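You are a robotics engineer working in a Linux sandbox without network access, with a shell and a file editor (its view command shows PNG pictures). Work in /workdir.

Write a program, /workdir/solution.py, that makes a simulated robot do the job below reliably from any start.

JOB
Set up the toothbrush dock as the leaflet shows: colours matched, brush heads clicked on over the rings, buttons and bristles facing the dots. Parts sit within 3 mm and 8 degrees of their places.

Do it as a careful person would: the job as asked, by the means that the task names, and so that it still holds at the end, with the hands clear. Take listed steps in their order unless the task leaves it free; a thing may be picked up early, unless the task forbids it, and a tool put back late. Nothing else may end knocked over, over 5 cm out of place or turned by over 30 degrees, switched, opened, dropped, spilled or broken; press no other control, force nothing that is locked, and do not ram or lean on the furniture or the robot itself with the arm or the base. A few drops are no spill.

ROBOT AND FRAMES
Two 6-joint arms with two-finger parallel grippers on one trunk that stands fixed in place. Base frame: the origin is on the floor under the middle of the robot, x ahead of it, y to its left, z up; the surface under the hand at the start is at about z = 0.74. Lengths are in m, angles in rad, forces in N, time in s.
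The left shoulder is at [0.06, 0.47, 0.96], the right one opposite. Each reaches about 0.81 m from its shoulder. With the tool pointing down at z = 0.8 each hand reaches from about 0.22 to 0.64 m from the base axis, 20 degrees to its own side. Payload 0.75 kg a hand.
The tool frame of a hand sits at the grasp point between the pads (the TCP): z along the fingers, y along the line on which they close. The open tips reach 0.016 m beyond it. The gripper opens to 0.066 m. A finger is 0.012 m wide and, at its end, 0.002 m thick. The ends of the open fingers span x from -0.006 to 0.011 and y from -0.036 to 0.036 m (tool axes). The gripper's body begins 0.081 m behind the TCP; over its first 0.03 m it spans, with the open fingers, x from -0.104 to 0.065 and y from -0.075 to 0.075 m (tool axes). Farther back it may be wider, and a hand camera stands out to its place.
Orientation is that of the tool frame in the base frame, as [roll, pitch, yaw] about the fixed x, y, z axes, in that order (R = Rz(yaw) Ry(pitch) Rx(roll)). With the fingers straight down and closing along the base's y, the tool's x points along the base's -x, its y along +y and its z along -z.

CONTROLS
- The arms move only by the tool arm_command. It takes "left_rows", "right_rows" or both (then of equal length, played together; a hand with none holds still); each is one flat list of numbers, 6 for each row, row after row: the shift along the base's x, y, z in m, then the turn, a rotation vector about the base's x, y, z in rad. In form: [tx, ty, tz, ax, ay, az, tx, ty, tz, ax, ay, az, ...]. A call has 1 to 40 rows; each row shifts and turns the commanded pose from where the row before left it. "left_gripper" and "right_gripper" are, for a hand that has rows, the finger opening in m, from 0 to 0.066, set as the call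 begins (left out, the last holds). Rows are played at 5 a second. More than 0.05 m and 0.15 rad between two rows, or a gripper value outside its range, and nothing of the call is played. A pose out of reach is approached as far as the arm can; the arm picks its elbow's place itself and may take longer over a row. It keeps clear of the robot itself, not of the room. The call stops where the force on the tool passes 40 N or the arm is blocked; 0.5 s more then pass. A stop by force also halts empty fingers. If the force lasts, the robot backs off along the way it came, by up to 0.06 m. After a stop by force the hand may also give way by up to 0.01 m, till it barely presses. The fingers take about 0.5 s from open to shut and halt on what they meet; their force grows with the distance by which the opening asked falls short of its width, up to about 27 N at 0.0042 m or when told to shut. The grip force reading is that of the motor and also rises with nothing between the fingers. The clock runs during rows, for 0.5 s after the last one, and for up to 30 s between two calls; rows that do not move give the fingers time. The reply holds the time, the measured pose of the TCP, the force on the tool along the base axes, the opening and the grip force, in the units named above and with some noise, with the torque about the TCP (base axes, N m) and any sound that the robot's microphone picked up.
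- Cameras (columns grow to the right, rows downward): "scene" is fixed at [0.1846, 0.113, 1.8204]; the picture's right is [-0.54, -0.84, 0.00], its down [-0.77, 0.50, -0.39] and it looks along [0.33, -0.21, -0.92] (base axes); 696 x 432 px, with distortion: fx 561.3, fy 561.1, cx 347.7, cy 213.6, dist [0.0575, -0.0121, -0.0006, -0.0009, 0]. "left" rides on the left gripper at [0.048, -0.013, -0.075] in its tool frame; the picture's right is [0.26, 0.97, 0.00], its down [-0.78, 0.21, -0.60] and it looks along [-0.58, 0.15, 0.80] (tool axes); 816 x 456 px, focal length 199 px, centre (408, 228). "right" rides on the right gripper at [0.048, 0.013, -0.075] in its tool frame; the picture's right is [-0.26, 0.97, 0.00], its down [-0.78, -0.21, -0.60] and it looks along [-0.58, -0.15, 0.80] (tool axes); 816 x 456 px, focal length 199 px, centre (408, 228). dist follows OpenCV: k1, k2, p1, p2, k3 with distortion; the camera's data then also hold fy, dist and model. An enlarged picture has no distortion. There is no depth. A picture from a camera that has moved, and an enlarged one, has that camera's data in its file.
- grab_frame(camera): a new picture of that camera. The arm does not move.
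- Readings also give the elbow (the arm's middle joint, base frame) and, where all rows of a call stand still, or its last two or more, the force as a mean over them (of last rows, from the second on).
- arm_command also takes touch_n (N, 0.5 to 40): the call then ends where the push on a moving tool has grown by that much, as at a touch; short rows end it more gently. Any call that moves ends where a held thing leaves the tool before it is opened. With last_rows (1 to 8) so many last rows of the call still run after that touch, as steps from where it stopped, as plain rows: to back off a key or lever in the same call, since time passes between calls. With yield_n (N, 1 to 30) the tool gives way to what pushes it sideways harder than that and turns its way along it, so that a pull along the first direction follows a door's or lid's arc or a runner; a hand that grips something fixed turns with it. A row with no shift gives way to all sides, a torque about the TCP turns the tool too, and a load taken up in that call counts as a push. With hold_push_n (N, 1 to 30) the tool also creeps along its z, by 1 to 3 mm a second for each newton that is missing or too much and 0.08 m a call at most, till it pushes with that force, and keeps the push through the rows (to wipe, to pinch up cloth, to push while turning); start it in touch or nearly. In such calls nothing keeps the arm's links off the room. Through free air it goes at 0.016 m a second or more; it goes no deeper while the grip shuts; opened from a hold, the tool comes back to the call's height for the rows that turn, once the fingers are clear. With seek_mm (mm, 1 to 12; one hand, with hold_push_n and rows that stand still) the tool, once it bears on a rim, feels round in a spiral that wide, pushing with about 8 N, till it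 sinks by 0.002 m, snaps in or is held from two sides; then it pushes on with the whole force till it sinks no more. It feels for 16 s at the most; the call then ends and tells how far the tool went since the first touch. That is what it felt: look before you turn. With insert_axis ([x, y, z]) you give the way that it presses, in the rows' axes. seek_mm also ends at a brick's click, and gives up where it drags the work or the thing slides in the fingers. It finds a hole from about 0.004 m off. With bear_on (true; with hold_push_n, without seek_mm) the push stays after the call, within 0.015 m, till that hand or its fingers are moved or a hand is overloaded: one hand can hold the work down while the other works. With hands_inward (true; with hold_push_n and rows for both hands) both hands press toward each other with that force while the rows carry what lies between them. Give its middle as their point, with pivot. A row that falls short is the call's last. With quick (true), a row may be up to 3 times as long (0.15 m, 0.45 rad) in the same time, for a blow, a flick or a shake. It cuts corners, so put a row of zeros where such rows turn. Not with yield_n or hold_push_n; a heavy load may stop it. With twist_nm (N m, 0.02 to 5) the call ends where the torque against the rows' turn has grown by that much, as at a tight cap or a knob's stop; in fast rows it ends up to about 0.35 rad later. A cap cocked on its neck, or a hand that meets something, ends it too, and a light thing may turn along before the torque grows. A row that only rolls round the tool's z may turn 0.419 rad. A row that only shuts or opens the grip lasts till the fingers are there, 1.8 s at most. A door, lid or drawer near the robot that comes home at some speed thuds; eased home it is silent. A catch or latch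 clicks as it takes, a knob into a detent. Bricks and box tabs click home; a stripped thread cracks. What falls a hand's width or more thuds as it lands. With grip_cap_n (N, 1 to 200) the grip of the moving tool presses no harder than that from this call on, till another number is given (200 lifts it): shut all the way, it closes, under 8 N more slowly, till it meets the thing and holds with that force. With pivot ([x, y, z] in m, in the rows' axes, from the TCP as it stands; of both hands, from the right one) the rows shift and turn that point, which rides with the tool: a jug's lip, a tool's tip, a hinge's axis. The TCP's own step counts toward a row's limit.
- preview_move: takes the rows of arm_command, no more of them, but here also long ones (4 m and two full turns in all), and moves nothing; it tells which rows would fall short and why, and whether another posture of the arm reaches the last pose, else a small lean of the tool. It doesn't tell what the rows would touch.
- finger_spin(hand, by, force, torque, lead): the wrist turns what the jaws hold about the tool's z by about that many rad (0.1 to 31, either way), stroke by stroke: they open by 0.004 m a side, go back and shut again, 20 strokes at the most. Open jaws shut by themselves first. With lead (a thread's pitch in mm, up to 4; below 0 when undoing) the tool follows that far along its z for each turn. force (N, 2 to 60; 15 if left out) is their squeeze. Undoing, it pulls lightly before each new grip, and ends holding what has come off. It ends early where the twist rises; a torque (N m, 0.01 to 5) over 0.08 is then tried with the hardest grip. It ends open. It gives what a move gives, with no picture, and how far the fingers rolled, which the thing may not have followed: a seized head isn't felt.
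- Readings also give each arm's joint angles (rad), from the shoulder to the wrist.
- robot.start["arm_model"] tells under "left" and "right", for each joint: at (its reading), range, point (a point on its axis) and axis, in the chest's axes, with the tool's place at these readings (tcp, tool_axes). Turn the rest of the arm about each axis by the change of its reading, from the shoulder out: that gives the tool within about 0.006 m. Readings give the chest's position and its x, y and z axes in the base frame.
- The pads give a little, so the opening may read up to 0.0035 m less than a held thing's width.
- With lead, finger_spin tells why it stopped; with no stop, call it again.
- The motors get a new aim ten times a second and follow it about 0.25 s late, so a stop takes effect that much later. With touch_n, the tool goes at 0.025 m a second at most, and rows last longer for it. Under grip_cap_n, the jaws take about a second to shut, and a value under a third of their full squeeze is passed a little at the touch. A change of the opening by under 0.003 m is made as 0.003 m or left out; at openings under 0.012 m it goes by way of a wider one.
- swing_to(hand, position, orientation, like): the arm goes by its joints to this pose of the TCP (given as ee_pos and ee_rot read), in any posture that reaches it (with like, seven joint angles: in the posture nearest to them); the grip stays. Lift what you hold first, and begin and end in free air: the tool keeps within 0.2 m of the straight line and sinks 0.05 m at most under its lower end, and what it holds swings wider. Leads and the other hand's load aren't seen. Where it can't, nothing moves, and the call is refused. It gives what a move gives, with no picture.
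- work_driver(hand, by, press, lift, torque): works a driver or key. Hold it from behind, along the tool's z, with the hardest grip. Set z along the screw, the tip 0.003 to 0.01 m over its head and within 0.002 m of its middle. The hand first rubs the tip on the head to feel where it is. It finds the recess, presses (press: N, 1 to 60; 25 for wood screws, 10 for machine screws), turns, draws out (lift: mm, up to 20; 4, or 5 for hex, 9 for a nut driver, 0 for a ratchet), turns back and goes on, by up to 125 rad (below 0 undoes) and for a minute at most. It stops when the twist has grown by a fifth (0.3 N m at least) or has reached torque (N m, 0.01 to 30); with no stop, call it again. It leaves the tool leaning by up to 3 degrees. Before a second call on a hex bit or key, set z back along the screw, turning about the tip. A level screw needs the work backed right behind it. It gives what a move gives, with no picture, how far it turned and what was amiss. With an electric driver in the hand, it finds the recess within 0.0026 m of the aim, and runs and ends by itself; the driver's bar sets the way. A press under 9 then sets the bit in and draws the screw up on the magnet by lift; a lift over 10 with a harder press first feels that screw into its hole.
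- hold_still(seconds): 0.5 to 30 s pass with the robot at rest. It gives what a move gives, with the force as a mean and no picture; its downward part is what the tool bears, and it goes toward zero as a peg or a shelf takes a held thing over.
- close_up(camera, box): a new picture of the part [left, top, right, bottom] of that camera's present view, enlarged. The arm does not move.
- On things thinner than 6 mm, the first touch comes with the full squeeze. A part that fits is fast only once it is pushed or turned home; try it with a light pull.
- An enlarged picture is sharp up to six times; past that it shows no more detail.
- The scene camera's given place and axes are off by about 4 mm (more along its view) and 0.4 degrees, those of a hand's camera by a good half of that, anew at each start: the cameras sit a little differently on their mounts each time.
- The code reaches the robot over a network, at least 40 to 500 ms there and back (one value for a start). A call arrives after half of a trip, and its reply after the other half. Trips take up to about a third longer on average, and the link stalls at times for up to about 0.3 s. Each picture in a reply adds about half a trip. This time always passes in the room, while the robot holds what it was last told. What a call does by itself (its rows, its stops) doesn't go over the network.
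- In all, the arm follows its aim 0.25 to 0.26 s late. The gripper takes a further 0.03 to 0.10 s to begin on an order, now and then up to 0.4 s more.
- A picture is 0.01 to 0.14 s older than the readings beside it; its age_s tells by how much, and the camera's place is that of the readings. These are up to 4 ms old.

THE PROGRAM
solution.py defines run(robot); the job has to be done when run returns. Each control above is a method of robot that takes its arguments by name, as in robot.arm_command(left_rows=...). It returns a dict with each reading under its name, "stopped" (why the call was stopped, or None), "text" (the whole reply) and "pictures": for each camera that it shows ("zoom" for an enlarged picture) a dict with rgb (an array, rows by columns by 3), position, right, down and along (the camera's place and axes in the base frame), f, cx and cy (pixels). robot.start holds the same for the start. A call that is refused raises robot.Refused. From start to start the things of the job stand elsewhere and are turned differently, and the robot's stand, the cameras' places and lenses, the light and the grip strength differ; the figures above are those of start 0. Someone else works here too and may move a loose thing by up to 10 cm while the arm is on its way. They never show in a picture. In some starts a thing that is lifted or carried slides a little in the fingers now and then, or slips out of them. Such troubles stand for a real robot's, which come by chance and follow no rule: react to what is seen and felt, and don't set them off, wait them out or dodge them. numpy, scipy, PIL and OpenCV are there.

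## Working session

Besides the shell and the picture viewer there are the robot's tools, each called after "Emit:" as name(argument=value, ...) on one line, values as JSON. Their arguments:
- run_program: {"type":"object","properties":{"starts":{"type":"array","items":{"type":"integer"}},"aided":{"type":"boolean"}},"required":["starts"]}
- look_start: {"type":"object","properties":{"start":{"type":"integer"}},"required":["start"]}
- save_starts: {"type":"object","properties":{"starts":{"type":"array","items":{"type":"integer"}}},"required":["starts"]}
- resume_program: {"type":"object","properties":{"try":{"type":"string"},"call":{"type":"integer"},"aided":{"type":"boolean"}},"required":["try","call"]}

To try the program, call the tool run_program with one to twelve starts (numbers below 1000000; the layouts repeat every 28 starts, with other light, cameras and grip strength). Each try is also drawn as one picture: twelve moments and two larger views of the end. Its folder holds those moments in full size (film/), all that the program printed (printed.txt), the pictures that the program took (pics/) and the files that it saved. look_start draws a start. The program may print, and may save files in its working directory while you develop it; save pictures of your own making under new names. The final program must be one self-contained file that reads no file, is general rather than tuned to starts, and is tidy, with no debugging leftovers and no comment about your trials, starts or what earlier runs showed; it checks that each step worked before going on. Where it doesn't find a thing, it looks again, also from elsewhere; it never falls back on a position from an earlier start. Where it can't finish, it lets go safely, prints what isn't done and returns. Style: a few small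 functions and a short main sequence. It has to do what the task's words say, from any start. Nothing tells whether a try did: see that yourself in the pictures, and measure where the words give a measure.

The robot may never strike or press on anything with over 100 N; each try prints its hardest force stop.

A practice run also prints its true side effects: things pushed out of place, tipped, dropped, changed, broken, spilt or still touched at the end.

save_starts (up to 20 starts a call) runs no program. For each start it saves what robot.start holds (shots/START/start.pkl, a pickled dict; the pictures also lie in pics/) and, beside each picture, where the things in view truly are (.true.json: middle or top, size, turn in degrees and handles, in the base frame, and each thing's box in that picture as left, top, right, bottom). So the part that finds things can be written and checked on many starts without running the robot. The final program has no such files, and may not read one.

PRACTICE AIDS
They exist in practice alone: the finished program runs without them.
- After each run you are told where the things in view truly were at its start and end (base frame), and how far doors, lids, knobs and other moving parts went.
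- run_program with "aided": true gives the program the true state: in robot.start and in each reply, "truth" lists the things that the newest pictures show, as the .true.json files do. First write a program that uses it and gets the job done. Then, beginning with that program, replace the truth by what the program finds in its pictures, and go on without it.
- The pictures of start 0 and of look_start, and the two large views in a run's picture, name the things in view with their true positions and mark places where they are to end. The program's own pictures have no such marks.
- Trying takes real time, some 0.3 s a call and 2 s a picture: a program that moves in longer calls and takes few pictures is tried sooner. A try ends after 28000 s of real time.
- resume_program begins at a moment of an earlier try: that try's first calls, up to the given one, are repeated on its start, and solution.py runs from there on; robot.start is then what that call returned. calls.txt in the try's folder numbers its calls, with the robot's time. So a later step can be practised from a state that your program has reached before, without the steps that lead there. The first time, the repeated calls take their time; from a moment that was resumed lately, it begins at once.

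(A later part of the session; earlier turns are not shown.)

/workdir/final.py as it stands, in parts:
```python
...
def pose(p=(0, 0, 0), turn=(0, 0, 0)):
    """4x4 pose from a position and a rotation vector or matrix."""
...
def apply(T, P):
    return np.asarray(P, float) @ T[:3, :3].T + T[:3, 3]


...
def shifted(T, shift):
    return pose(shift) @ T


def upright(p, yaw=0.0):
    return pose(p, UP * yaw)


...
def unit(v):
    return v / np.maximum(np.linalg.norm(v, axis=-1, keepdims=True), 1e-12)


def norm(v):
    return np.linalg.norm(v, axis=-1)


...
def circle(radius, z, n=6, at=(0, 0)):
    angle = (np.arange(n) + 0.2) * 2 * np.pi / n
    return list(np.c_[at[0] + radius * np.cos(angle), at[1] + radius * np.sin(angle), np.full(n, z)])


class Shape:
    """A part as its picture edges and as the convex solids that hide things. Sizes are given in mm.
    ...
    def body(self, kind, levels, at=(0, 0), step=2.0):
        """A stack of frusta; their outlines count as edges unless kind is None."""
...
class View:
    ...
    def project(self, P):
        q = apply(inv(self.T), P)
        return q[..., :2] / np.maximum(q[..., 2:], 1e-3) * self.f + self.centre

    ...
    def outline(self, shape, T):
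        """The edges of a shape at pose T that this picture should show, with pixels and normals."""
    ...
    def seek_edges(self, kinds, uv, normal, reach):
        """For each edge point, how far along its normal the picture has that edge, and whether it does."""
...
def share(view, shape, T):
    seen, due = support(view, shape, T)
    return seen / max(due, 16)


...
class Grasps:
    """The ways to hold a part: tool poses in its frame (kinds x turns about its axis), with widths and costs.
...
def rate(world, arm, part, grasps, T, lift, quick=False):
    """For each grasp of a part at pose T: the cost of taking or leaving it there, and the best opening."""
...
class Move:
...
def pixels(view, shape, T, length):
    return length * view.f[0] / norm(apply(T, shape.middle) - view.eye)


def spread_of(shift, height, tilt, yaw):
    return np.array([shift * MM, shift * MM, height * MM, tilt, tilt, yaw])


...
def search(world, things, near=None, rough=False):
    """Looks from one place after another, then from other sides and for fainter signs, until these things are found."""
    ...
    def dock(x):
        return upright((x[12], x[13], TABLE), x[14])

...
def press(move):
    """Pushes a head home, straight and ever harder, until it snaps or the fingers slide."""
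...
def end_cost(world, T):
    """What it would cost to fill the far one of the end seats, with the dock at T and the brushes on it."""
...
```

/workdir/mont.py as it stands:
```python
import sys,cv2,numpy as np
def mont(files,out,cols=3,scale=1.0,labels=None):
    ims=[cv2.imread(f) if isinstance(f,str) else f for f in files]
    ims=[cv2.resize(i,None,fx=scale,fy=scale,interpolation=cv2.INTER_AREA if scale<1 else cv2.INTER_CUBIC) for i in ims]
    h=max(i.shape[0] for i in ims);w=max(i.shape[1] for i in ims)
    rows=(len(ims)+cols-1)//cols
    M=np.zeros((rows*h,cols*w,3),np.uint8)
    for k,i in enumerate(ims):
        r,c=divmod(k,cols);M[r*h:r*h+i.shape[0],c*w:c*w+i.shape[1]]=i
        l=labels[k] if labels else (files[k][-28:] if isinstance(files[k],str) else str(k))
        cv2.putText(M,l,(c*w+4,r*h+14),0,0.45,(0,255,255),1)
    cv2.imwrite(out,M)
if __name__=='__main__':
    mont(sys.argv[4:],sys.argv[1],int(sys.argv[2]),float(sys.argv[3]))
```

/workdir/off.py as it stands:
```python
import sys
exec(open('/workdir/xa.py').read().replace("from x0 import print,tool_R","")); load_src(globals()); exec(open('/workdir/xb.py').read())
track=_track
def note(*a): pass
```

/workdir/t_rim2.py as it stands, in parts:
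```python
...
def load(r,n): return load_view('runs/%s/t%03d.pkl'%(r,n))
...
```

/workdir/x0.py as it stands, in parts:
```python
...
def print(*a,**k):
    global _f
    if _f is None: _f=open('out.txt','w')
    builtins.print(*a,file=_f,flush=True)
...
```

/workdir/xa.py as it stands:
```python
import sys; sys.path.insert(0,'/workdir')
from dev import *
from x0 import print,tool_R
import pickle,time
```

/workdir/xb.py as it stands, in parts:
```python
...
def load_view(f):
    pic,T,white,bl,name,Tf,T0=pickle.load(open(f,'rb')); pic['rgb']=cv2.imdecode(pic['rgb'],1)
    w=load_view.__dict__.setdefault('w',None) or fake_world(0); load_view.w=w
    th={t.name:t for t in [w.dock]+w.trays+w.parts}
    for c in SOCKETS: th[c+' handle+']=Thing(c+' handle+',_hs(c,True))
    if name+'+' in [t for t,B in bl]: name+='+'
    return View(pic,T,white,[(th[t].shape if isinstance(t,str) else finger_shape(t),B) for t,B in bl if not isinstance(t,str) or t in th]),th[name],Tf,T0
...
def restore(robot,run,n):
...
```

```bash
cd /workdir && grep -A75 "checkpoint 495" runs/049_start144/out.txt | cut -c1-150
```

```text
== checkpoint 495 teal brush head 1319
>> pink brush head right 5.0 pink brush head [ 4.5  4.5 19.3] lean 20
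  t185 c497 head 0.74 [-0.7 -1.7 -2.1 -3.5 12.3 12.3] z6.0 TRUE [-10.    1.4   2.1] dyaw 0.8 tilt 0
  t186 c499 head 0.63 [-0.   0.4 -0.2 -2.8 -1.6 14.3] z4.5 TRUE [-9.9  0.8  2.2] dyaw -0.0 tilt 0
  t187 c501 head 0.63 [ 0.3  0.2 -1.1  1.5 -6.9 14.1] z4.9 TRUE [-9.9  0.7  3.3] dyaw -0.8 tilt 0
  t188 c503 head 0.60 [-0.1 -0.1  0.4 -3.2 -1.7  6.1] z3.1 TRUE [-9.7  0.7  2.9] dyaw -1.2 tilt 0
pick miss [-0.4  0.6  0.2]
width 12.5 14.0
  t189 c506 head 0.62 [-1.   0.5  0.3 -3.8  6.   3.1] z2.5 TRUE [-9.2 -0.   2.6] dyaw -1.4 tilt 0
  > 2.5 pink brush head
  t190 c508 head 0.54 [-0.1 -0.   0.1  0.   1.7  3.6] z2.5 TRUE [-6.   2.2  1.6] dyaw -1.4 tilt 1
turn 0 prom 31 top 35
  t191 c509 head no 0/0/0 col 0.80 z2.7 at [493.2 -25.1 937.4] yaw -157 tilt 0 lead 0 TRUE [-5.9  2.2  1.6] dyaw -1.4 tilt 1
  t192 c510 head 0.56 [ 0.  -0.  -0.  -0.1 -0.3  0.8] z2.5 TRUE [-6.6  2.4  1.9] dyaw -1.4 tilt 1
  t193 c511 pink handle 0.67 [ 0.7 -0.2  1.8 14.9  6.4 -0.6] z6.0 TRUE [-6.   0.7 -1.9] dyaw -1.1 tilt 0
  h 22.0 [ 0.8  0.4 24.4 -3.6 -2.  -2.1] [-6.5, -5.5, -2.4]
  t194 c514 head 0.50 [-0.   0.   0.   0.1  0.5  0.9] z2.5 TRUE [-5.9  2.6  1.8] dyaw -1.1 tilt 1
  t195 c515 pink handle 0.65 [-0.6 -0.1  1.1 -1.3  6.4 -1. ] z6.0 TRUE [-5.9  0.7 -3.1] dyaw -1.1 tilt 0
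  h 20.7 [-1.1 -0.9 16.2 -7.  -1.5 -0.8] [2.2, 1.2, 0.6]
  h 17.5 [ 1.3  1.5 21.1 -0.4 -8.8 -1.3] [-7.0, -4.7, -1.8]
  h 17.5 [-1.3 -0.1 16.8 -3.7 -4.1 -1.1] [8.4, 6.0, 1.4]
  h 17.5 [-1.5  0.2 17.4 -3.6 -6.3 -0.7] [-0.9, -1.1, 0.9]
  h 17.5 [-0.6  0.9 19.2  0.8 -6.3 -2.1] [-7.6, -5.2, -2.0]
  h 17.5 [-0.8  0.  17.1  0.9 -1.2  0.4] [-3.2, -2.8, 0.4]
  h 14.3 [ 0.5 -1.3 13.7 -3.7  0.9 -1.6] [-0.6, -0.1, 1.3]
  h 11.1 [ 0.7 -1.4 10.6 -4.6  3.5 -2.9] [-2.6, -3.5, 3.4]
  h 7.9 [ 1.3 -1.  10.6 -3.6  0.9 -3.5] [-0.5, -0.4, 3.3]
  h 4.7 [ 2.9  0.5 10.7  4.5 -5.2 -6. ] [1.0, 0.2, 7.5]
  t196 c526 head 0.59 [-0.   0.1 -0.1  3.  -0.8  5.3] z1.9 TRUE [-6.   2.3  2.5] dyaw -1.1 tilt 1
  t197 c527 pink handle 0.61 [ 1.1  0.7 -1.9 -9.6  1.9 -3.2] z6.0 TRUE [-6.1  0.3 -1.2] dyaw -0.9 tilt 1
attempt 0 head [ 1.  -2.8 12.3 15.5 -7.5 -1.1]
turn 0 prom 35 top 30
  t198 c528 head no 0/0/0 col 0.84 z2.7 at [497.8 -27.3 909.5] yaw -157 tilt 1 lead 0 TRUE [-6.   2.1  2.5] dyaw -1.1 tilt 1
line up [ 1.  -2.7 12.3 15.7 -7.4 -1.1]
  F 10 [ 2.4 -0.8 12.5 13.7 -8.1 -1.5] [-5.7, -4.8, 7.3]
  F 13 [ 2.2 -0.8 12.5  9.9 -9.2 -2.4] [0.4, 0.2, 13.2]
  F 16 [ 1.2 -0.7 12.5  1.8 -5.3  1.5] [-3.4, -5.1, 12.7]
  F 19 [ 0.5 -0.7 12.7 -6.  -1.2 -0.6] [-5.7, -6.5, 14.5]
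  F 22 [ 0.7  0.3 11.9 -0.7 -1.7 -1.9] [1.1, -0.3, 20.3]
  F 25 [ 0.1  0.1 11.4 -3.3 -0.4 -1.9] [-1.4, -1.7, 20.0]
  F 28 [ -1.8  -2.    4.5 -12.1   9.1  -0.3] [1.7, 0.5, 19.3]
  F 31 [ -2.7  -3.3  -7.7 -24.9  19.6   0.9] [2.5, 2.2, 20.7]
  !! c538 right ['heard: thud'] None
  t199 c540 pink handle 0.62 [ -3.9  -2.8  -2.4 -10.4  19.9   2.6] z6.0 TRUE [-4.7  1.4  1.2] dyaw -0.3 tilt 0
  t200 c541 head 0.16 [-0.4 -0.2 -0.1 -2.   1.3  0.2] z4.3 TRUE [32.4 19.9  0.3] dyaw -2.1 tilt 0
Trying again: the head is not where it was
  t201 c544 head no 90/230/230 col -0.14 z3.3 at [497.6 -38.1 896.4] yaw 167 tilt 1 lead 23 TRUE [30.6 31.8 -1.4] dyaw 34.2 tilt 0
  t202 c546 head no 46/220/251 col -0.01 z3.1 at [494.4 -24.6 893.9] yaw 97 tilt 0 lead 2 TRUE [34.6 18.5  1.1] dyaw 104.4 tilt 0
  t203 c548 head no 78/227/227 col 0.00 z3.2 at [493.2 -21.7 899. ] yaw 95 tilt 2 lead 17 TRUE [34.3 15.3 -4. ] dyaw 105.8 tilt 0
  t204 c552 head no 210/237/237 col 0.02 z4.5 at [ 586.9 -100.8  745.3] yaw 69 tilt 92 lead 41 TRUE [-5.4 -3.   2.2] dyaw -91.8 tilt 91
  t205 c554 head no 208/239/239 col 0.04 z4.6 at [ 587.  -100.9  745.6] yaw 70 tilt 92 lead 36 TRUE [-5.5 -2.8  2. ] dyaw -92.5 tilt 91
  t206 c555 head no 25/185/185 col 0.23 z4.4 at [ 531.8 -149.4  741.1] yaw 77 tilt 0 lead 16 TRUE [ 42.2   6.5 -35.1] dyaw -100.3 tilt 91
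  t207 c563 head OK 205/220/241 col 0.70 z6.0 at [ 587.8 -100.4  743.5] yaw 70 tilt 91 lead 63 TRUE [-5.9 -3.4  3.3] dyaw -92.7 tilt 91
>> pink brush head right 3.3 pink brush head [ 1.   1.  21.5] lean 30
  t208 c565 head 0.84 [ -4.   -0.7  -1.8   0.    9.3 -28.2] z3.9 TRUE [-6.1 -1.   1.8] dyaw -1.4 tilt 0
  t209 c567 head 0.87 [  0.2   0.6   0.1  -3.7  -4.3 -17.9] z2.7 TRUE [-6.2 -1.7  1.7] dyaw -0.4 tilt 0
  t210 c569 head 0.78 [ 0.1  0.   0.3 12.8  8.6  1.2] z2.5 TRUE [-6.6 -1.2  1.5] dyaw -0.4 tilt 0
  t211 c571 head 0.80 [-0.3  0.5 -0.1  4.3  2.7 -3.6] z2.0 TRUE [-6.4 -1.5  1.6] dyaw -0.2 tilt 0
pick miss [ 0.8  2.2 -0.1]
pick miss [-0.5  0.6  0.6]
width 12.5 14.0
  t212 c575 head 0.87 [ 0.5  0.  -0.4  1.6  0.3  0.6] z1.6 TRUE [-7.  -0.6  1.7] dyaw 0.8 tilt 0
  > 2.5 pink brush head
  t213 c577 head 0.82 [ -0.1   0.   -0.1 -12.1   9.3   2.2] z1.6 TRUE [-6.2 -0.7  0.9] dyaw 0.7 tilt 4
turn 2 prom 61 top 59
  t214 c578 head no 0/0/0 col 0.49 z4.0 at [490.8 -25.9 926. ] yaw -155 tilt 3 lead 0 TRUE [-6.1 -0.7  1.1] dyaw -1.3 tilt 4
  t215 c579 head 0.83 [-0.   0.   0.   1.  -0.2 -9.6] z1.6 TRUE [-6.7 -0.4  1.2] dyaw -0.7 tilt 4
  t216 c580 pink handle 0.76 [  1.9   1.4   0.4  -4.7 -24.8  -1.1] z2.4 TRUE [-4.8 -0.3  0.7] dyaw -0.1 tilt 0
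  h 22.0 [-0.2  0.7 25.5  2.2  0.7  5.2] [-3.9, -4.3, -1.0]
  t217 c583 head 0.88 [ 0.1  0.  -0.   1.  -3.3 -7.3] z1.6 TRUE [-6.4 -0.8  1.2] dyaw -0.0 tilt 1
  t218 c584 pink handle 0.75 [ 0.4  0.8 -0.3  5.3 -3.6 -1.3] z2.3 TRUE [-5.  -0.7  1. ] dyaw -0.1 tilt 0
  h 20.7 [-0.3 -0.2 19.3 -6.7  3.1 -1. ] [1.0, 1.3, 1.4]
  h 17.5 [-0.  -0.1 16.8 -6.7  3.1 -1. ] [-0.3, 1.0, 1.7]
  h 14.3 [ 0.9  1.3 15.3  0.4 -0.6 -2.9] [-0.9, -0.5, 7.4]
  h 11.1 [ 0.4  0.3 15.2  5.6 -3.4 -4.8] [6.8, 5.1, 1.7]
  h 7.9 [ 1.5  2.7 15.1 22.5 -7.3 -6.3] [3.2, 3.1, 11.3]
```

```bash
cd /workdir && cat > t_rel.py <<'E'
import glob,re,numpy as np,collections
np.set_printoptions(precision=1,suppress=True,linewidth=170)
rows=[];press=[]
for f in sorted(glob.glob('runs/04[0-9]_start*/out.txt')):
    L=open(f).read().split('\n'); lean=None; last=None
    for i,l in enumerate(L):
        m=re.match(r'>> .* lean (\d+)',l)
        if m: lean=int(m[1]); neck=' 4' in l.split('[')[-1][-14:-8] if '[' in l else 0
        m=re.match(r'attempt (\d) (.*?) \[(.*)\]',l)
        if m and 'TRUE' in L[i-1] and 'TRUE' in L[i-2]:
            e=[np.array(re.search(r'TRUE \[(.*?)\]',x)[1].split(),float) for x in (L[i-2],L[i-1])]
            off=np.array(m[3].split(),float)
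            rows.append((m[2].split()[-1],lean,e[0],e[1],off,f,i,L[i-1].split()[3]))
        if l.startswith('line up') and L[i+1].startswith('  F'):
            z=[float(re.search(r'\[(.*?)\]',l)[1].split()[2])];j=i+1;snap=False
            while L[j].startswith(('  F','  !!')):
                if L[j].startswith('  F'): z.append(float(re.search(r'\[(.*?)\]',L[j])[1].split()[2]))
                else: snap|='snap' in L[j]
                j+=1
            press.append((f[5:17],i,snap,z))
for kind in ('head','ring'):
  for lean in (0,15,20,30,40,50,62):
    R=[r for r in rows if r[0]==kind and r[1]==lean and r[7]=='handle' and abs(r[2]).max()<15]
    if R:
        h=np.array([r[2] for r in R]); b=np.array([r[3] for r in R]); d=h-b
        print(kind,lean,len(R),'rel mean',d.mean(0),'sd',d.std(0),'max',np.abs(d).max(0),'| part z %.1f±%.1f base z %.1f±%.1f'%(h[:,2].mean(),h[:,2].std(),b[:,2].mean(),b[:,2].std()))
print(len(press))
for p in press:
    if p[3][0]>8.5 or not p[2]: print(p[0],p[1],p[2],np.array(p[3]))
E
python3 t_rel.py | cut -c1-150
```

```text
head 15 85 rel mean [-0.6 -0.9  0. ] sd [1.7 1.5 0.9] max [5.2 3.8 3.9] | part z 0.6±0.5 base z 0.6±0.9
head 20 1 rel mean [0.1 2.  3.7] sd [0. 0. 0.] max [0.1 2.  3.7] | part z 2.5±0.0 base z -1.2±0.0
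head 30 84 rel mean [-1.1 -1.2 -0.3] sd [1.4 1.8 0.8] max [3.8 3.7 2.6] | part z 1.1±0.5 base z 1.4±0.7
head 40 26 rel mean [-1.7 -0.6 -0.4] sd [1.4 1.9 0.7] max [4.3 3.6 2.8] | part z 0.9±0.6 base z 1.3±0.6
head 50 1 rel mean [-3.9 -0.6 -0.6] sd [0. 0. 0.] max [3.9 0.6 0.6] | part z 1.8±0.0 base z 2.4±0.0
ring 15 25 rel mean [ 0.1  0.  -0.7] sd [1.  1.  0.9] max [3.3 3.  3.7] | part z 0.3±0.6 base z 1.0±0.8
ring 20 8 rel mean [ 0.2  0.2 -1.2] sd [0.2 0.2 0.4] max [0.6 0.5 1.6] | part z 0.2±0.1 base z 1.4±0.3
ring 30 114 rel mean [ 0.1  0.1 -0.7] sd [1.1 0.8 0.9] max [6.1 4.9 4.9] | part z 0.2±0.9 base z 0.9±0.7
ring 40 12 rel mean [ 0.3 -0.3 -1.2] sd [0.9 1.2 0.7] max [2.5 3.  2.3] | part z 0.2±0.9 base z 1.3±0.5
ring 50 2 rel mean [ 0.4 -0.  -0.9] sd [0.2 0.4 0. ] max [0.7 0.4 1. ] | part z 0.2±0.2 base z 1.1±0.3
144
040_start60/ 517 True [10.5  5.3  4.6  4.3  3.9  3.1  2.2  0. ]
040_start60/ 629 True [9.3 5.6 4.6 4.6 4.5 4.4 1. ]
040_start73/ 599 True [10.2  9.9  6.1  5.5  5.2  4.3  4.   1.7 -0.2]
040_start77/ 494 True [10.1  6.3  5.8  5.1  4.7  4.5  3.5  2.3 -0.1]
040_start77/ 655 True [10.7 10.2  6.8  6.6  5.6  5.2  4.6  0.3]
040_start77/ 752 True [10.3  4.3  4.1  3.8  3.6  3.4  3.   1.7 -1.2]
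040_start83/ 501 True [ 9.3  3.6  3.5  3.   2.7  0.3 -1. ]
040_start83/ 548 True [10.9  7.   5.3  4.8  4.3  4.   3.8  0.5 -1.1]
041_start62/ 538 True [11.1 10.   6.1  5.7  5.2  4.9  4.3  3.9 -0.5]
041_start62/ 702 True [ 9.5  9.5  6.2  5.4  5.   4.5  3.7  3.   2.7 -0.8]
041_start64/ 516 True [11.   9.3  6.6  5.   4.5  3.6  3.1 -0.3]
041_start64/ 562 True [10.   8.3  6.6  5.   4.2  3.5  3.1  2.9  2.5 -1.2]
041_start72/ 638 True [11.4  7.9  6.7  6.1  5.6  5.5  5.1  4.9  4.4  0.6]
041_start72/ 684 True [12.  11.1  6.8  6.7  5.9  5.5  5.2  4.8  4.6  0.6]
041_start79/ 632 True [9.1 8.6 8.2 7.8 7.8 7.7 7.5 6.8 3.2]
042_start100 527 True [11.3  5.1  5.2  4.8  4.8  4.5  4.1  4.1  0.7]
042_start100 715 True [10.9  5.8  5.9  5.2  5.1  5.1  4.9  4.8  4.7  0.9]
042_start104 647 True [10.6  5.8  5.8  5.5  5.5  5.4  4.7  4.5  0.2]
042_start107 674 True [10.   5.3  5.2  4.9  4.6  4.5  4.3  0.5]
042_start69/ 402 True [10.6  6.   5.5  5.1  4.   3.7  3.5  3.1 -0.9]
042_start69/ 449 True [10.4  8.7  4.7  4.2  3.7  3.1  2.5  2.1 -0.6]
042_start69/ 496 True [11.   6.2  5.4  5.2  4.6  4.1  1.5 -0.4]
042_start69/ 577 True [10.5  4.   4.1  4.   4.   3.5  3.3  3.1  2.8 -1. ]
042_start75/ 433 True [12.   9.5  5.5  4.8  4.1  3.7  3.5 -0.4]
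042_start75/ 479 True [10.   5.4  4.9  4.4  4.   3.1  2.9  2.9  2.7 -1.4]
042_start75/ 570 True [10.8  8.1  5.5  5.   4.1  3.7  3.4 -0.8]
042_start90/ 428 True [10.7  5.   5.2  5.1  4.9  4.5  0.6]
042_start90/ 472 True [11.8  8.4  6.7  6.   5.1  4.6  1.5]
043_start112 888 True [10.7  9.8  5.4  4.9  4.1  4.3  3.9  3.3  3.   2.5 -1.7]
043_start112 986 True [11.   5.5  5.3  4.9  4.   3.7  3.4  0.7]
043_start114 432 True [ 9.6  6.   5.6  5.1  4.8  4.7  3.9  3.8 -0.3]
043_start114 523 True [ 9.9  8.2  5.6  5.1  4.3  3.7  3.5 -0.4]
043_start114 570 True [10.3  9.   5.5  5.   4.6  4.4  3.4 -0.4]
043_start121 533 True [ 9.1  7.5  4.7  4.5  4.   3.7  3.3  2.7  2.6  0.3 -2.1]
043_start122 459 True [11.1  6.7  5.9  5.1  4.8  4.4  0.6]
043_start122 500 True [11.2  9.2  6.9  6.5  5.7  4.9  5.   4.6  4.2  0. ]
043_start122 544 True [10.9  6.3  6.   5.4  4.9  4.7  4.2  4.1  3.9  0. ]
043_start123 432 True [ 9.7  8.   7.   5.4  4.9  4.7  4.   3.1  3.1  2.9 -0.3]
043_start126 493 True [ 9.9  4.3  4.2  4.   3.9  3.3  3.3 -0.3]
043_start126 588 True [ 9.9  7.3  5.6  4.9  4.5  4.1  3.9  3.6  3.  -0.6]
043_start130 371 True [11.8  7.1  6.2  5.7  4.9  4.2  0.3]
043_start134 387 True [12.7  7.5  7.   6.8  6.   5.5  4.6  4.6  4.5  1.1]
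043_start134 450 True [10.2  5.9  5.5  5.4  5.1  4.6  4.4  4.1  4.   0.6]
043_start134 500 True [10.9  8.7  4.7  4.3  3.4  3.2  1.3  0.6 -1.1]
043_start136 512 True [ 9.4  5.9  5.5  4.7  4.4  3.7  3.3  3.3 -0.6]
043_start138 376 True [9.8 6.3 5.8 5.4 5.1 4.6 4.2 0.1]
043_start138 463 True [11.1 10.3  6.3  5.6  5.2  4.8  4.2  3.7  3.4 -0.2]
043_start138 511 True [10.9  8.5  7.1  5.3  5.2  4.4  4.3  2.7  0.4]
049_start143 424 True [ 9.2  6.8  5.4  4.6  4.   3.7  3.2 -0.9]
049_start143 513 True [ 9.   5.6  4.5  4.   3.4  2.4  2.1 -1.6]
049_start144 406 True [ 9.9  9.6  5.2  5.   4.3  3.2 -0.4]
049_start144 452 False [12.3 12.5 12.5 12.5 12.7 11.9 11.4  4.5 -7.7]
049_start145 463 True [10.8  5.4  5.4  5.1  4.9  4.5  3.5  3.5  3.4  3.1  0.2]
049_start145 511 True [ 9.8  5.6  4.4  4.   3.6  3.5 -0.2]
049_start145 553 True [10.4  5.   4.8  4.6  3.8  3.7  3.6  3.4 -0.2]
049_start147 485 True [10.1  5.9  5.7  5.   4.5  3.9  0.5]
049_start147 529 True [10.7  7.5  5.5  4.6  4.   2.8  0.4  0.3]
049_start148 383 True [10.8  4.5  4.3  3.9  3.4  3.2  3.  -1.2]
049_start148 429 True [ 9.4  5.8  5.2  5.2  4.2  3.8  3.6  2.9 -0.8]
049_start148 476 True [10.6  6.4  5.4  5.1  3.8  3.5  3.3  2.8 -1.1]
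049_start149 477 True [ 9.6  7.8  5.3  4.6  3.9  2.4  2.1  0.5 -1.4]
049_start152 650 True [9.8 4.8 4.7 4.5 4.3 3.8 0.1]
049_start152 737 True [10.3  6.   5.8  5.2  4.7  2.6  2.5  0.8]
049_start157 507 True [ 9.1  7.9  4.2  3.8  2.7  2.5  2.1  1.7 -2.6]
049_start157 613 True [9.4 7.5 6.3 5.9 5.4 5.  4.8 4.5 3.9 0.2]
049_start161 411 True [ 9.3  9.2  5.9  5.8  4.4  3.3  1.1 -1.1]
049_start161 633 True [9.3 6.4 5.8 5.1 5.  4.4 3.9 3.4 3.4 0.3]
049_start165 493 True [10.4  5.7  5.1  5.   4.3  3.3 -0.6]
049_start165 591 True [12.3  5.8  4.4  3.7  3.2  3.1  3.   2.3  2.2 -1.7]
049_start167 392 True [10.   6.   4.5  3.5  2.6  1.8 -1.5]
049_start167 484 True [11.   4.3  3.4  3.1  2.7  2.1  2.4  2.2  2.  -1.8]
049_start167 530 True [10.5  9.6  5.7  5.3  4.1  3.8  3.5  3.3  2.9 -1.2]
```

```bash
cd /workdir && mkdir -p v && python3 mont.py v/a.png 2 0.8 runs/049_start145/t253.jpg runs/049_start145/t254.jpg runs/049_start144/t196.jpg runs/049_start144/t197.jpg
```

```text
(no output)
```

View /workdir/v/a.png

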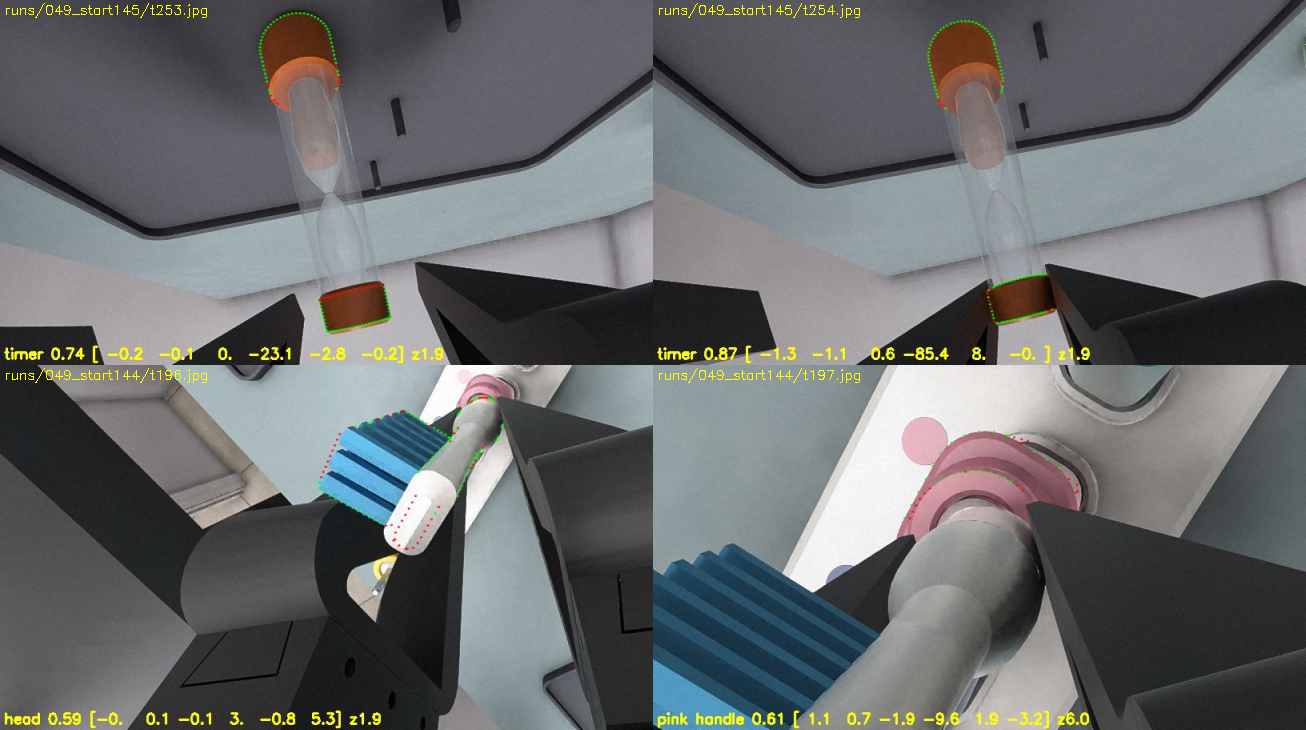

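```bash
cd /workdir && cat > t_tim.py <<'E'
exec(open('off.py').read())
w=restore(None,'049_start145',659); w.home=w.dock.T
seat=[s for s in w.seats if s.name=='timer'][0]; part=seat.parts[0]; g=Grasps(part)
print(w.dock.T[:3,3],seat.T[:3,3])
for arm in w.arms:
    c,o=rate(w,arm,part,g,shifted(seat.T,UP*4*MM),seat.depth+HOVER)
    print(arm.side); print(np.minimum(c,99).astype(int))
print('end cost',end_cost(w,w.dock.T))
E
python3 t_tim.py; grep -h -B3 "^attempt 0 timer" runs/04[0-9]_start*/out.txt | grep -o "timer 0.*" | awk '{print $NF}' | sort -n | uniq -c; grep -h "^>> timer" runs/04[0-9]_start*/out.txt | awk '{print $NF}' | sort -n | uniq -c
```

```text
[ 0.4 -0.   0.7] [ 0.5 -0.   0.8]
left
[[99 99 99 99 99 99 99 99 99 99 99 99 99 99 99 99 99 99 99 99 99 99 99 99]
 [99 99 99 99 99 99 99 99 99 99 99 99 99 99 99 99 99 99 99 99 99 99 99 99]
 [99 99 99 99 99 99 99 99 99 99 99 99 99 99 99 99 99 99 99 99 99 99 99 99]
 [99 99 99 99 99 99 99 99 99 99 99 99 99 99 99 99 99 99 99 99 99 99 99 99]
 [99 99 99 99 99 99 99 99 99 99 99 99 99 99 99 99 99 99 99 99 99 99 99 99]
 [99 99 99 99 99 99 99 99 99 99 99 99 99 99 99 99 99 99 99 99 99 99 99 99]
 [99 99 99 99 99 99 99 99 99 99 99 99 99 99 99 99 99 99 99 99 99 99 99 99]
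 [99 99 99 99 99 99 99 99 99 99 99 99 99 99 99 99 99 99 99 99 99 99 99 99]
 [99 99 99 99 99 99 99 99 99 99 99 99 99 99 99 99 99 99 99 99 99 99 99 99]]
right
[[99 99 99 99 99 99 99 99 99 99 99 99 99 99 99 99 99 99 99 99 99 99 99 99]
 [99 99 99 99 99 99 99 99 99 99 99 99 99 99 99 99 99 99 99 99 99 99 99 99]
 [99 99 99 99 99 99 99 99 99 99 99 99 99 99 99 99 99 99 99 99 99 99 99 99]
 [99 99 99 99 99 99 99 99 99 99 99 99 99 99 99 99 99 99 99 99 99 99 99 99]
 [99 99 99 99 99 99 99 99 99 99 99 99 99 99 99 99 99 99 99 51 99 99 99 99]
 [99 99 99 99 99 99 99 99 99 99 99 99 99 99 99 99 99 99 99 20 99 99 99 99]
 [99 99 99 99 99 99 99 99 99 99 99 99 99 99 99 99 99 99 53  9 99 99 99 99]
 [99 99 99 99 99 99 99 99 99 99 99 99 99 99 99 99 99 99 44 99 99 99 99 99]
 [99 99 99 99 99 99 99 99 99 99 99 99 99 99 99 99 99 99 28 99 99 99 99 99]]
end cost 9.540129659656532
      2 0
      4 1
     16 2
     10 3
     10 4
     10 5
      2 6
      1 176
      2 15
      3 30
     31 40
      4 50
     14 62
```

```bash
cd /workdir && cat > t_tim2.py <<'E'
exec(open('off.py').read())
import glob,re
views=[]
for f in sorted(glob.glob('runs/04[2-9]_start*/out.txt')):
    L=open(f).read().split('\n'); k=0
    for i,l in enumerate(L):
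        if l.startswith('>> timer') and k<1:
            k+=1
            for x in L[i+1:i+9]:
                m=re.match(r'  t(\d+) c\d+ timer 0\.(\d\d).*TRUE \[(.*?)\].*tilt ([01])$',x)
                if m and int(m[2])>55: views.append((f[:-7]+'t%s.pkl'%m[1],int(l.split()[-1]),np.array(m[3].split(),float)))
                if x.startswith('pick miss'): break
print(len(views))
V=[(load_view(f),lean) for f,lean,e in views]
def shape(z0,z1,z2,z3,r):
    s=Shape()
    for low,high in ((z0,z1),(z2,z3)):
        s.body("orange",[(low,r),(high,r)],step=1); s.rim("orange",(low,r),end=-1,step=1); s.rim("orange",(high,r),end=1,step=1)
    s.body(None,[(z1,8.5),(z2,8.5)]); return s
def resid(p):
    sh=shape(*p); R={}
    for (view,th,Tf,T0),lean in V:
        view.blockers=[b for b in view.blockers if b[0] is not th.shape]
        T=upright(apply(Tf,UP*.04)-UP*.04,0)
        T=fit(view,sh,T,spread_of(5,5,1e-4,1e-4),(12,8,8,5,5))
        kinds,P,uv,n=view.outline(sh,T); miss,ok=view.seek_edges(kinds,uv,n,8)
        mm=miss*norm(apply(T,P)-view.eye)/view.f[0]*1e3; z=P[:,2]*1e3
        g=np.where(abs(z-p[0])<.01,0,np.where(abs(z-p[1])<.01,2,np.where(abs(z-p[2])<.01,3,np.where(abs(z-p[3])<.01,5,np.where(z<40,1,4)))))
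        for k in range(6):
            if (ok&(g==k)).sum()>3: R.setdefault((lean,k),[]).append(np.median(mm[ok&(g==k)]))
    for lean in sorted({k[0] for k in R}): print(lean,' '.join('%d:%5.2f±%.2f(%d)'%(k,np.median(R[lean,k]),np.std(R[lean,k]),len(R[lean,k])) for k in range(6) if (lean,k) in R))
pickle.dump(views,open('timviews.pkl','wb'))
if __name__=='__main__':
    for p in eval(sys.argv[1]): print(p); resid(p)
E
python3 t_tim2.py "[(0.5,10,69.8,79.5,10)]"; python3 - <<'E'
exec(open('/workdir/off.py').read())
v,th,Tf,T0=load_view('/workdir/runs/049_start145/t253.pkl')
im=np.clip(v.rgb*2.2,0,255).astype(np.uint8)[...,::-1]
a=cv2.resize(im[330:440,370:520],None,fx=5,fy=5,interpolation=cv2.INTER_CUBIC); b=cv2.resize(np.clip(v.rgb,0,255).astype(np.uint8)[...,::-1][5:150,300:450],None,fx=3.8,fy=3.8,interpolation=cv2.INTER_CUBIC)
cv2.imwrite('/workdir/v/a.png',np.hstack([a[:550],b[:550]]))
E
```

```text
103
(0.5, 10, 69.8, 79.5, 10)
15 0:-0.39±0.14(4) 1:-0.13±0.02(4) 2: 0.19±0.06(4) 3: 0.14±0.06(4) 4:-0.04±0.03(4) 5: 0.04±0.02(4)
30 0:-0.07±0.14(8) 1: 0.01±0.22(8) 2: 0.47±0.08(8) 3: 0.46±0.19(8) 4: 0.02±0.04(8) 5: 0.05±0.05(8)
40 0:-0.01±0.13(84) 1:-0.15±0.21(84) 2: 0.24±0.11(84) 3: 0.69±0.23(84) 4:-0.06±0.25(84) 5: 0.02±0.08(84)
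50 0: 0.01±0.01(4) 1:-0.22±0.03(4) 2: 0.32±0.04(4) 3: 1.35±0.41(4) 4:-0.03±0.06(4) 5: 0.02±0.06(4)
62 0: 0.06±0.13(3) 1:-0.14±0.01(3) 2: 0.84±0.20(3) 3: 0.11±0.60(3) 4:-0.07±0.05(3) 5: 0.00±0.41(3)
```

View /workdir/v/a.png

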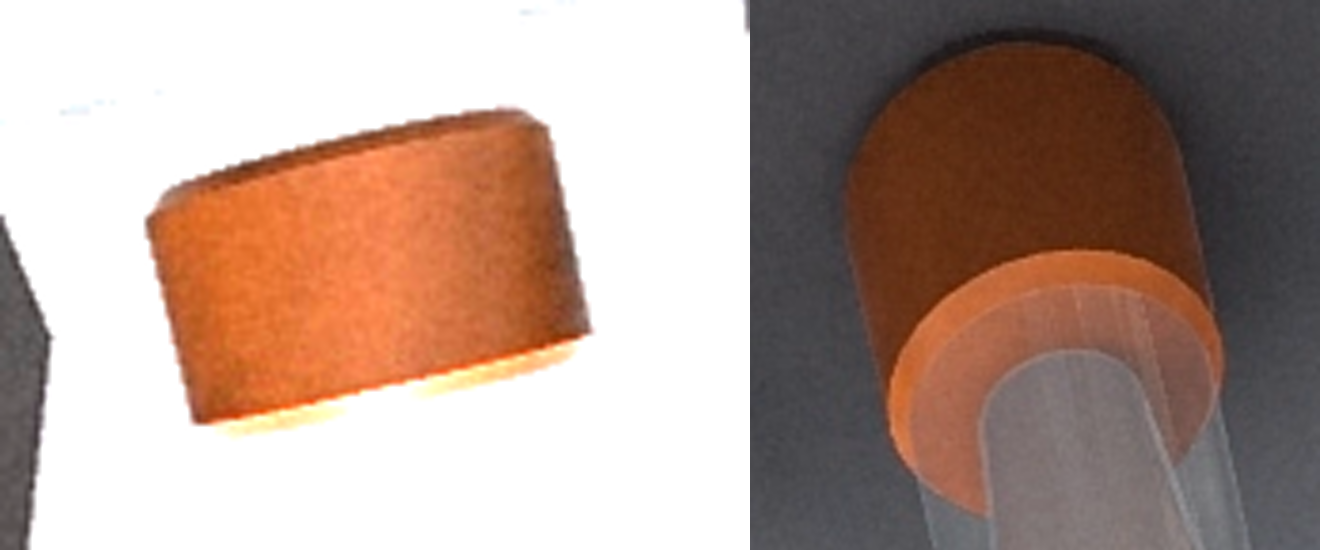

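```bash
cd /workdir && cat > t_tim3.py <<'E'
exec(open('off.py').read())
views=pickle.load(open('timviews.pkl','rb'))
views=[v for i,v in enumerate(views) if v[1]!=40 or i%4==0]
V=[(load_view(f),lean,e) for f,lean,e in views]
def shape(z0,r0,z1,r1,z2,r2,z3,r3,r):
    s=Shape()
    s.body("orange",[(1,r),(z1-.7,r)],step=1); s.rim("orange",(z0,r0),end=-1,step=1); s.rim("any",(z1,r1),step=1)
    s.body("orange",[(z2+1,r),(z3-1,r)],step=1); s.rim("orange",(z2,r2),end=-1,step=1); s.rim("orange",(z3,r3),end=1,step=1)
    s.body(None,[(z1+.5,8.5),(z2-.5,8.5)]); return s
def resid(p,reach=8):
    sh=shape(*p); R={}; tl={}
    for (view,th,Tf,T0),lean,e in V:
        view.blockers=[b for b in view.blockers if b[0] is not th.shape]
        T=upright(apply(Tf,UP*.04)-UP*.04,0)
        T=fit(view,sh,T,spread_of(5,5,1e-4,1e-4),(12,8,8,5,5))
        kinds,P,uv,n=view.outline(sh,T); miss,ok=view.seek_edges(kinds,uv,n,reach)
        mm=miss*norm(apply(T,P)-view.eye)/view.f[0]*1e3; z=P[:,2]*1e3
        g=np.where(abs(z-p[0])<.01,0,np.where(abs(z-p[2])<.01,2,np.where(abs(z-p[4])<.01,3,np.where(abs(z-p[6])<.01,5,np.where(z<40,1,4)))))
        for k in range(6):
            if (ok&(g==k)).sum()>3: R.setdefault((lean,k),[]).append(np.median(mm[ok&(g==k)]))
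        F=fit(view,sh,T,spread_of(3,3,.04,.03),COARSE)
        d=unit((apply(T,UP*.04)-view.eye)*[1,1,0])
        tl.setdefault(lean,[]).append([F[:3,2]@d/DEG,share(view,sh,F)*100,(apply(Tf,th.shape.middle)+e*MM-apply(T,th.shape.middle))@d*1e3,(apply(Tf,th.shape.middle)+e*MM-apply(T,th.shape.middle))[2]*1e3])
    for lean in sorted({k[0] for k in R}): print(lean,' '.join('%d:%5.2f'%(k,np.median(R[lean,k])) for k in range(6) if (lean,k) in R),'| tilt,share,derr,zerr',np.mean(tl[lean],0),np.std(tl[lean],0))
for p in eval(sys.argv[1]): print(p); resid(p)
E
python3 t_tim3.py "[(0.5,10,z,10,69.5,9.5,79.5,10,10) for z in (12,14,16,18)]"
```

```text
(0.5, 10, 12, 10, 69.5, 9.5, 79.5, 10, 10)
15 0:-0.63 1:-0.19 2:-0.01 3: 0.36 4:-0.09 5: 0.03 | tilt,share,derr,zerr [-1.  67.4  2.8 -1.2] [0.1 4.4 0.3 0.1]
30 0:-0.94 1:-0.03 2: 0.02 3: 0.39 4:-0.09 5: 0.11 | tilt,share,derr,zerr [-1.4 66.6  0.9  1.4] [0.3 5.1 6.1 0.3]
40 0:-1.00 1:-0.30 2: 0.02 3: 0.28 4:-0.18 5: 0.23 | tilt,share,derr,zerr [-1.4 65.7  0.9  0.3] [0.5 3.6 3.8 1.1]
50 0:-0.71 1:-0.22 2: 0.05 3: 0.04 4:-0.08 5: 0.76 | tilt,share,derr,zerr [-1.9 65.9  2.  -0. ] [1.  7.6 0.6 0.2]
62 0:-0.57 1:-0.25 2: 0.03 3: 0.00 4:-0.13 5: 0.52 | tilt,share,derr,zerr [-0.7 71.9  4.1  2.8] [1.  5.7 0.1 0.1]
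(0.5, 10, 14, 10, 69.5, 9.5, 79.5, 10, 10)
15 0:-0.00 1:-0.01 2:-0.28 3: 0.66 4: 0.01 5: 0.01 | tilt,share,derr,zerr [-0.9 67.3  1.8  0. ] [0.  4.4 0.5 0.6]
30 0:-2.09 1:-0.26 2: 0.00 3:-0.02 4:-0.29 5:-0.03 | tilt,share,derr,zerr [-1.5 71.1  3.  -0.1] [0.3 4.7 6.2 0.7]
40 0:-0.52 1:-0.18 2: 0.24 3: 0.37 4:-0.13 5: 0.20 | tilt,share,derr,zerr [-1.  65.7  0.8  0.3] [0.9 5.  4.4 1.5]
50 0:-0.61 1:-0.09 2: 0.35 3: 0.02 4:-0.06 5: 0.73 | tilt,share,derr,zerr [-2.  65.1  1.2  0.5] [1.2 3.2 1.  0.6]
62 0:-0.53 1:-0.29 2: 0.22 3:-0.03 4:-0.25 5: 0.31 | tilt,share,derr,zerr [-0.2 61.3  5.4  2.6] [1.6 1.3 1.5 0.3]
(0.5, 10, 16, 10, 69.5, 9.5, 79.5, 10, 10)
15 0:-0.17 1:-0.05 2: 0.00 3: 0.58 4:-0.07 5: 0.01 | tilt,share,derr,zerr [-0.9 69.4  2.1 -0.4] [0.1 5.5 0.4 0.4]
30 0:-1.90 1:-0.17 2: 0.77 3: 0.02 4:-0.24 5: 0.02 | tilt,share,derr,zerr [-1.4 65.6  2.4  0.4] [0.3 5.8 6.2 0.5]
40 0:-0.04 1:-0.10 2:-0.38 3: 0.74 4:-0.07 5: 0.10 | tilt,share,derr,zerr [-1.5 63.9 -0.7  1.1] [0.3 3.3 3.8 0.9]
50 0: 0.01 1:-0.20 2:-0.29 3: 1.05 4:-0.10 5: 0.06 | tilt,share,derr,zerr [-1.5 60.7  1.2 -0.6] [1.9 4.2 0.9 0.7]
62 0:-0.10 1:-0.12 2:-0.03 3: 0.01 4:-0.04 5: 0.51 | tilt,share,derr,zerr [-0.8 58.2  2.9  3. ] [1.  6.3 0.3 0.2]
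(0.5, 10, 18, 10, 69.5, 9.5, 79.5, 10, 10)
15 0:-0.91 1:-0.27 2:-0.05 3: 0.16 4:-0.16 5: 0.02 | tilt,share,derr,zerr [-0.9 66.4  3.2 -1.5] [0.1 4.7 0.5 0.2]
30 0:-0.00 1: 0.05 2:-0.41 3: 0.81 4: 0.04 5: 0.01 | tilt,share,derr,zerr [-1.3 62.9 -0.5  2.3] [0.3 5.6 6.1 0.6]
40 0:-0.04 1:-0.14 2:-0.37 3: 0.70 4:-0.05 5: 0.12 | tilt,share,derr,zerr [-1.5 63.6 -0.9  1.2] [0.3 3.4 3.8 0.9]
50 0: 0.01 1:-0.12 2:-0.12 3: 0.41 4:-0.10 5: 0.10 | tilt,share,derr,zerr [-1.  58.9  0.6  0. ] [1.5 3.4 1.  0.8]
62 0:-0.17 1:-0.20 2: 0.36 3: 0.06 4:-0.07 5: 0.02 | tilt,share,derr,zerr [-1.1 55.8  3.5  2.6] [1.4 7.7 0.6 0.6]
```

```bash
cd /workdir && cat > t_tim4.py <<'E'
exec(open('off.py').read())
views=pickle.load(open('timviews.pkl','rb'))
s=Shape()
s.body("orange",[(1,10),(10,10)],step=1); s.rim("orange",(0.5,10),end=-1,step=1)
s.body("orange",[(71,10),(79,10)],step=1); s.rim("orange",(79.5,10),end=1,step=1)
out=[]
for f,lean,e in [views[i] for i in (1,)]+[[v for v in views if v[1]==k][-1] for k in (30,50,62)]:
    view,th,Tf,T0=load_view(f); view.blockers=[b for b in view.blockers if b[0] is not th.shape]
    T=fit(view,s,upright(apply(Tf,UP*.04)-UP*.04,0),spread_of(5,5,1e-4,1e-4),(12,8,8,5,5,3))
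    col=[]
    for zc,zs in ((7,(0,10,12,14,16)),(74,(68,70,80))):
        c=view.project(apply(T,UP*zc*MM)); h=pixels(view,s,T@pose(UP*(zc-40)*MM),.016); k=320/(2*h)
        M=np.array([[k,0,160-k*c[0]],[0,k,160-k*c[1]]]); im=cv2.warpAffine((255*(np.clip(view.rgb,0,255)/255)**.7).astype(np.uint8)[...,::-1].copy(),M,(320,320),flags=cv2.INTER_CUBIC)
        for z in zs:
            for p in view.project(apply(T,np.array(circle(10,z,24))*MM)): cv2.circle(im,tuple(int(x) for x in (p*k+M[:,2])),1,(255,255,0) if z%10==0 else (0,255,0),-1)
        col.append(im)
    out.append(np.vstack(col))
cv2.imwrite('v/a.png',np.hstack(out))
E
python3 t_tim4.py
```

```text
(no output)
```

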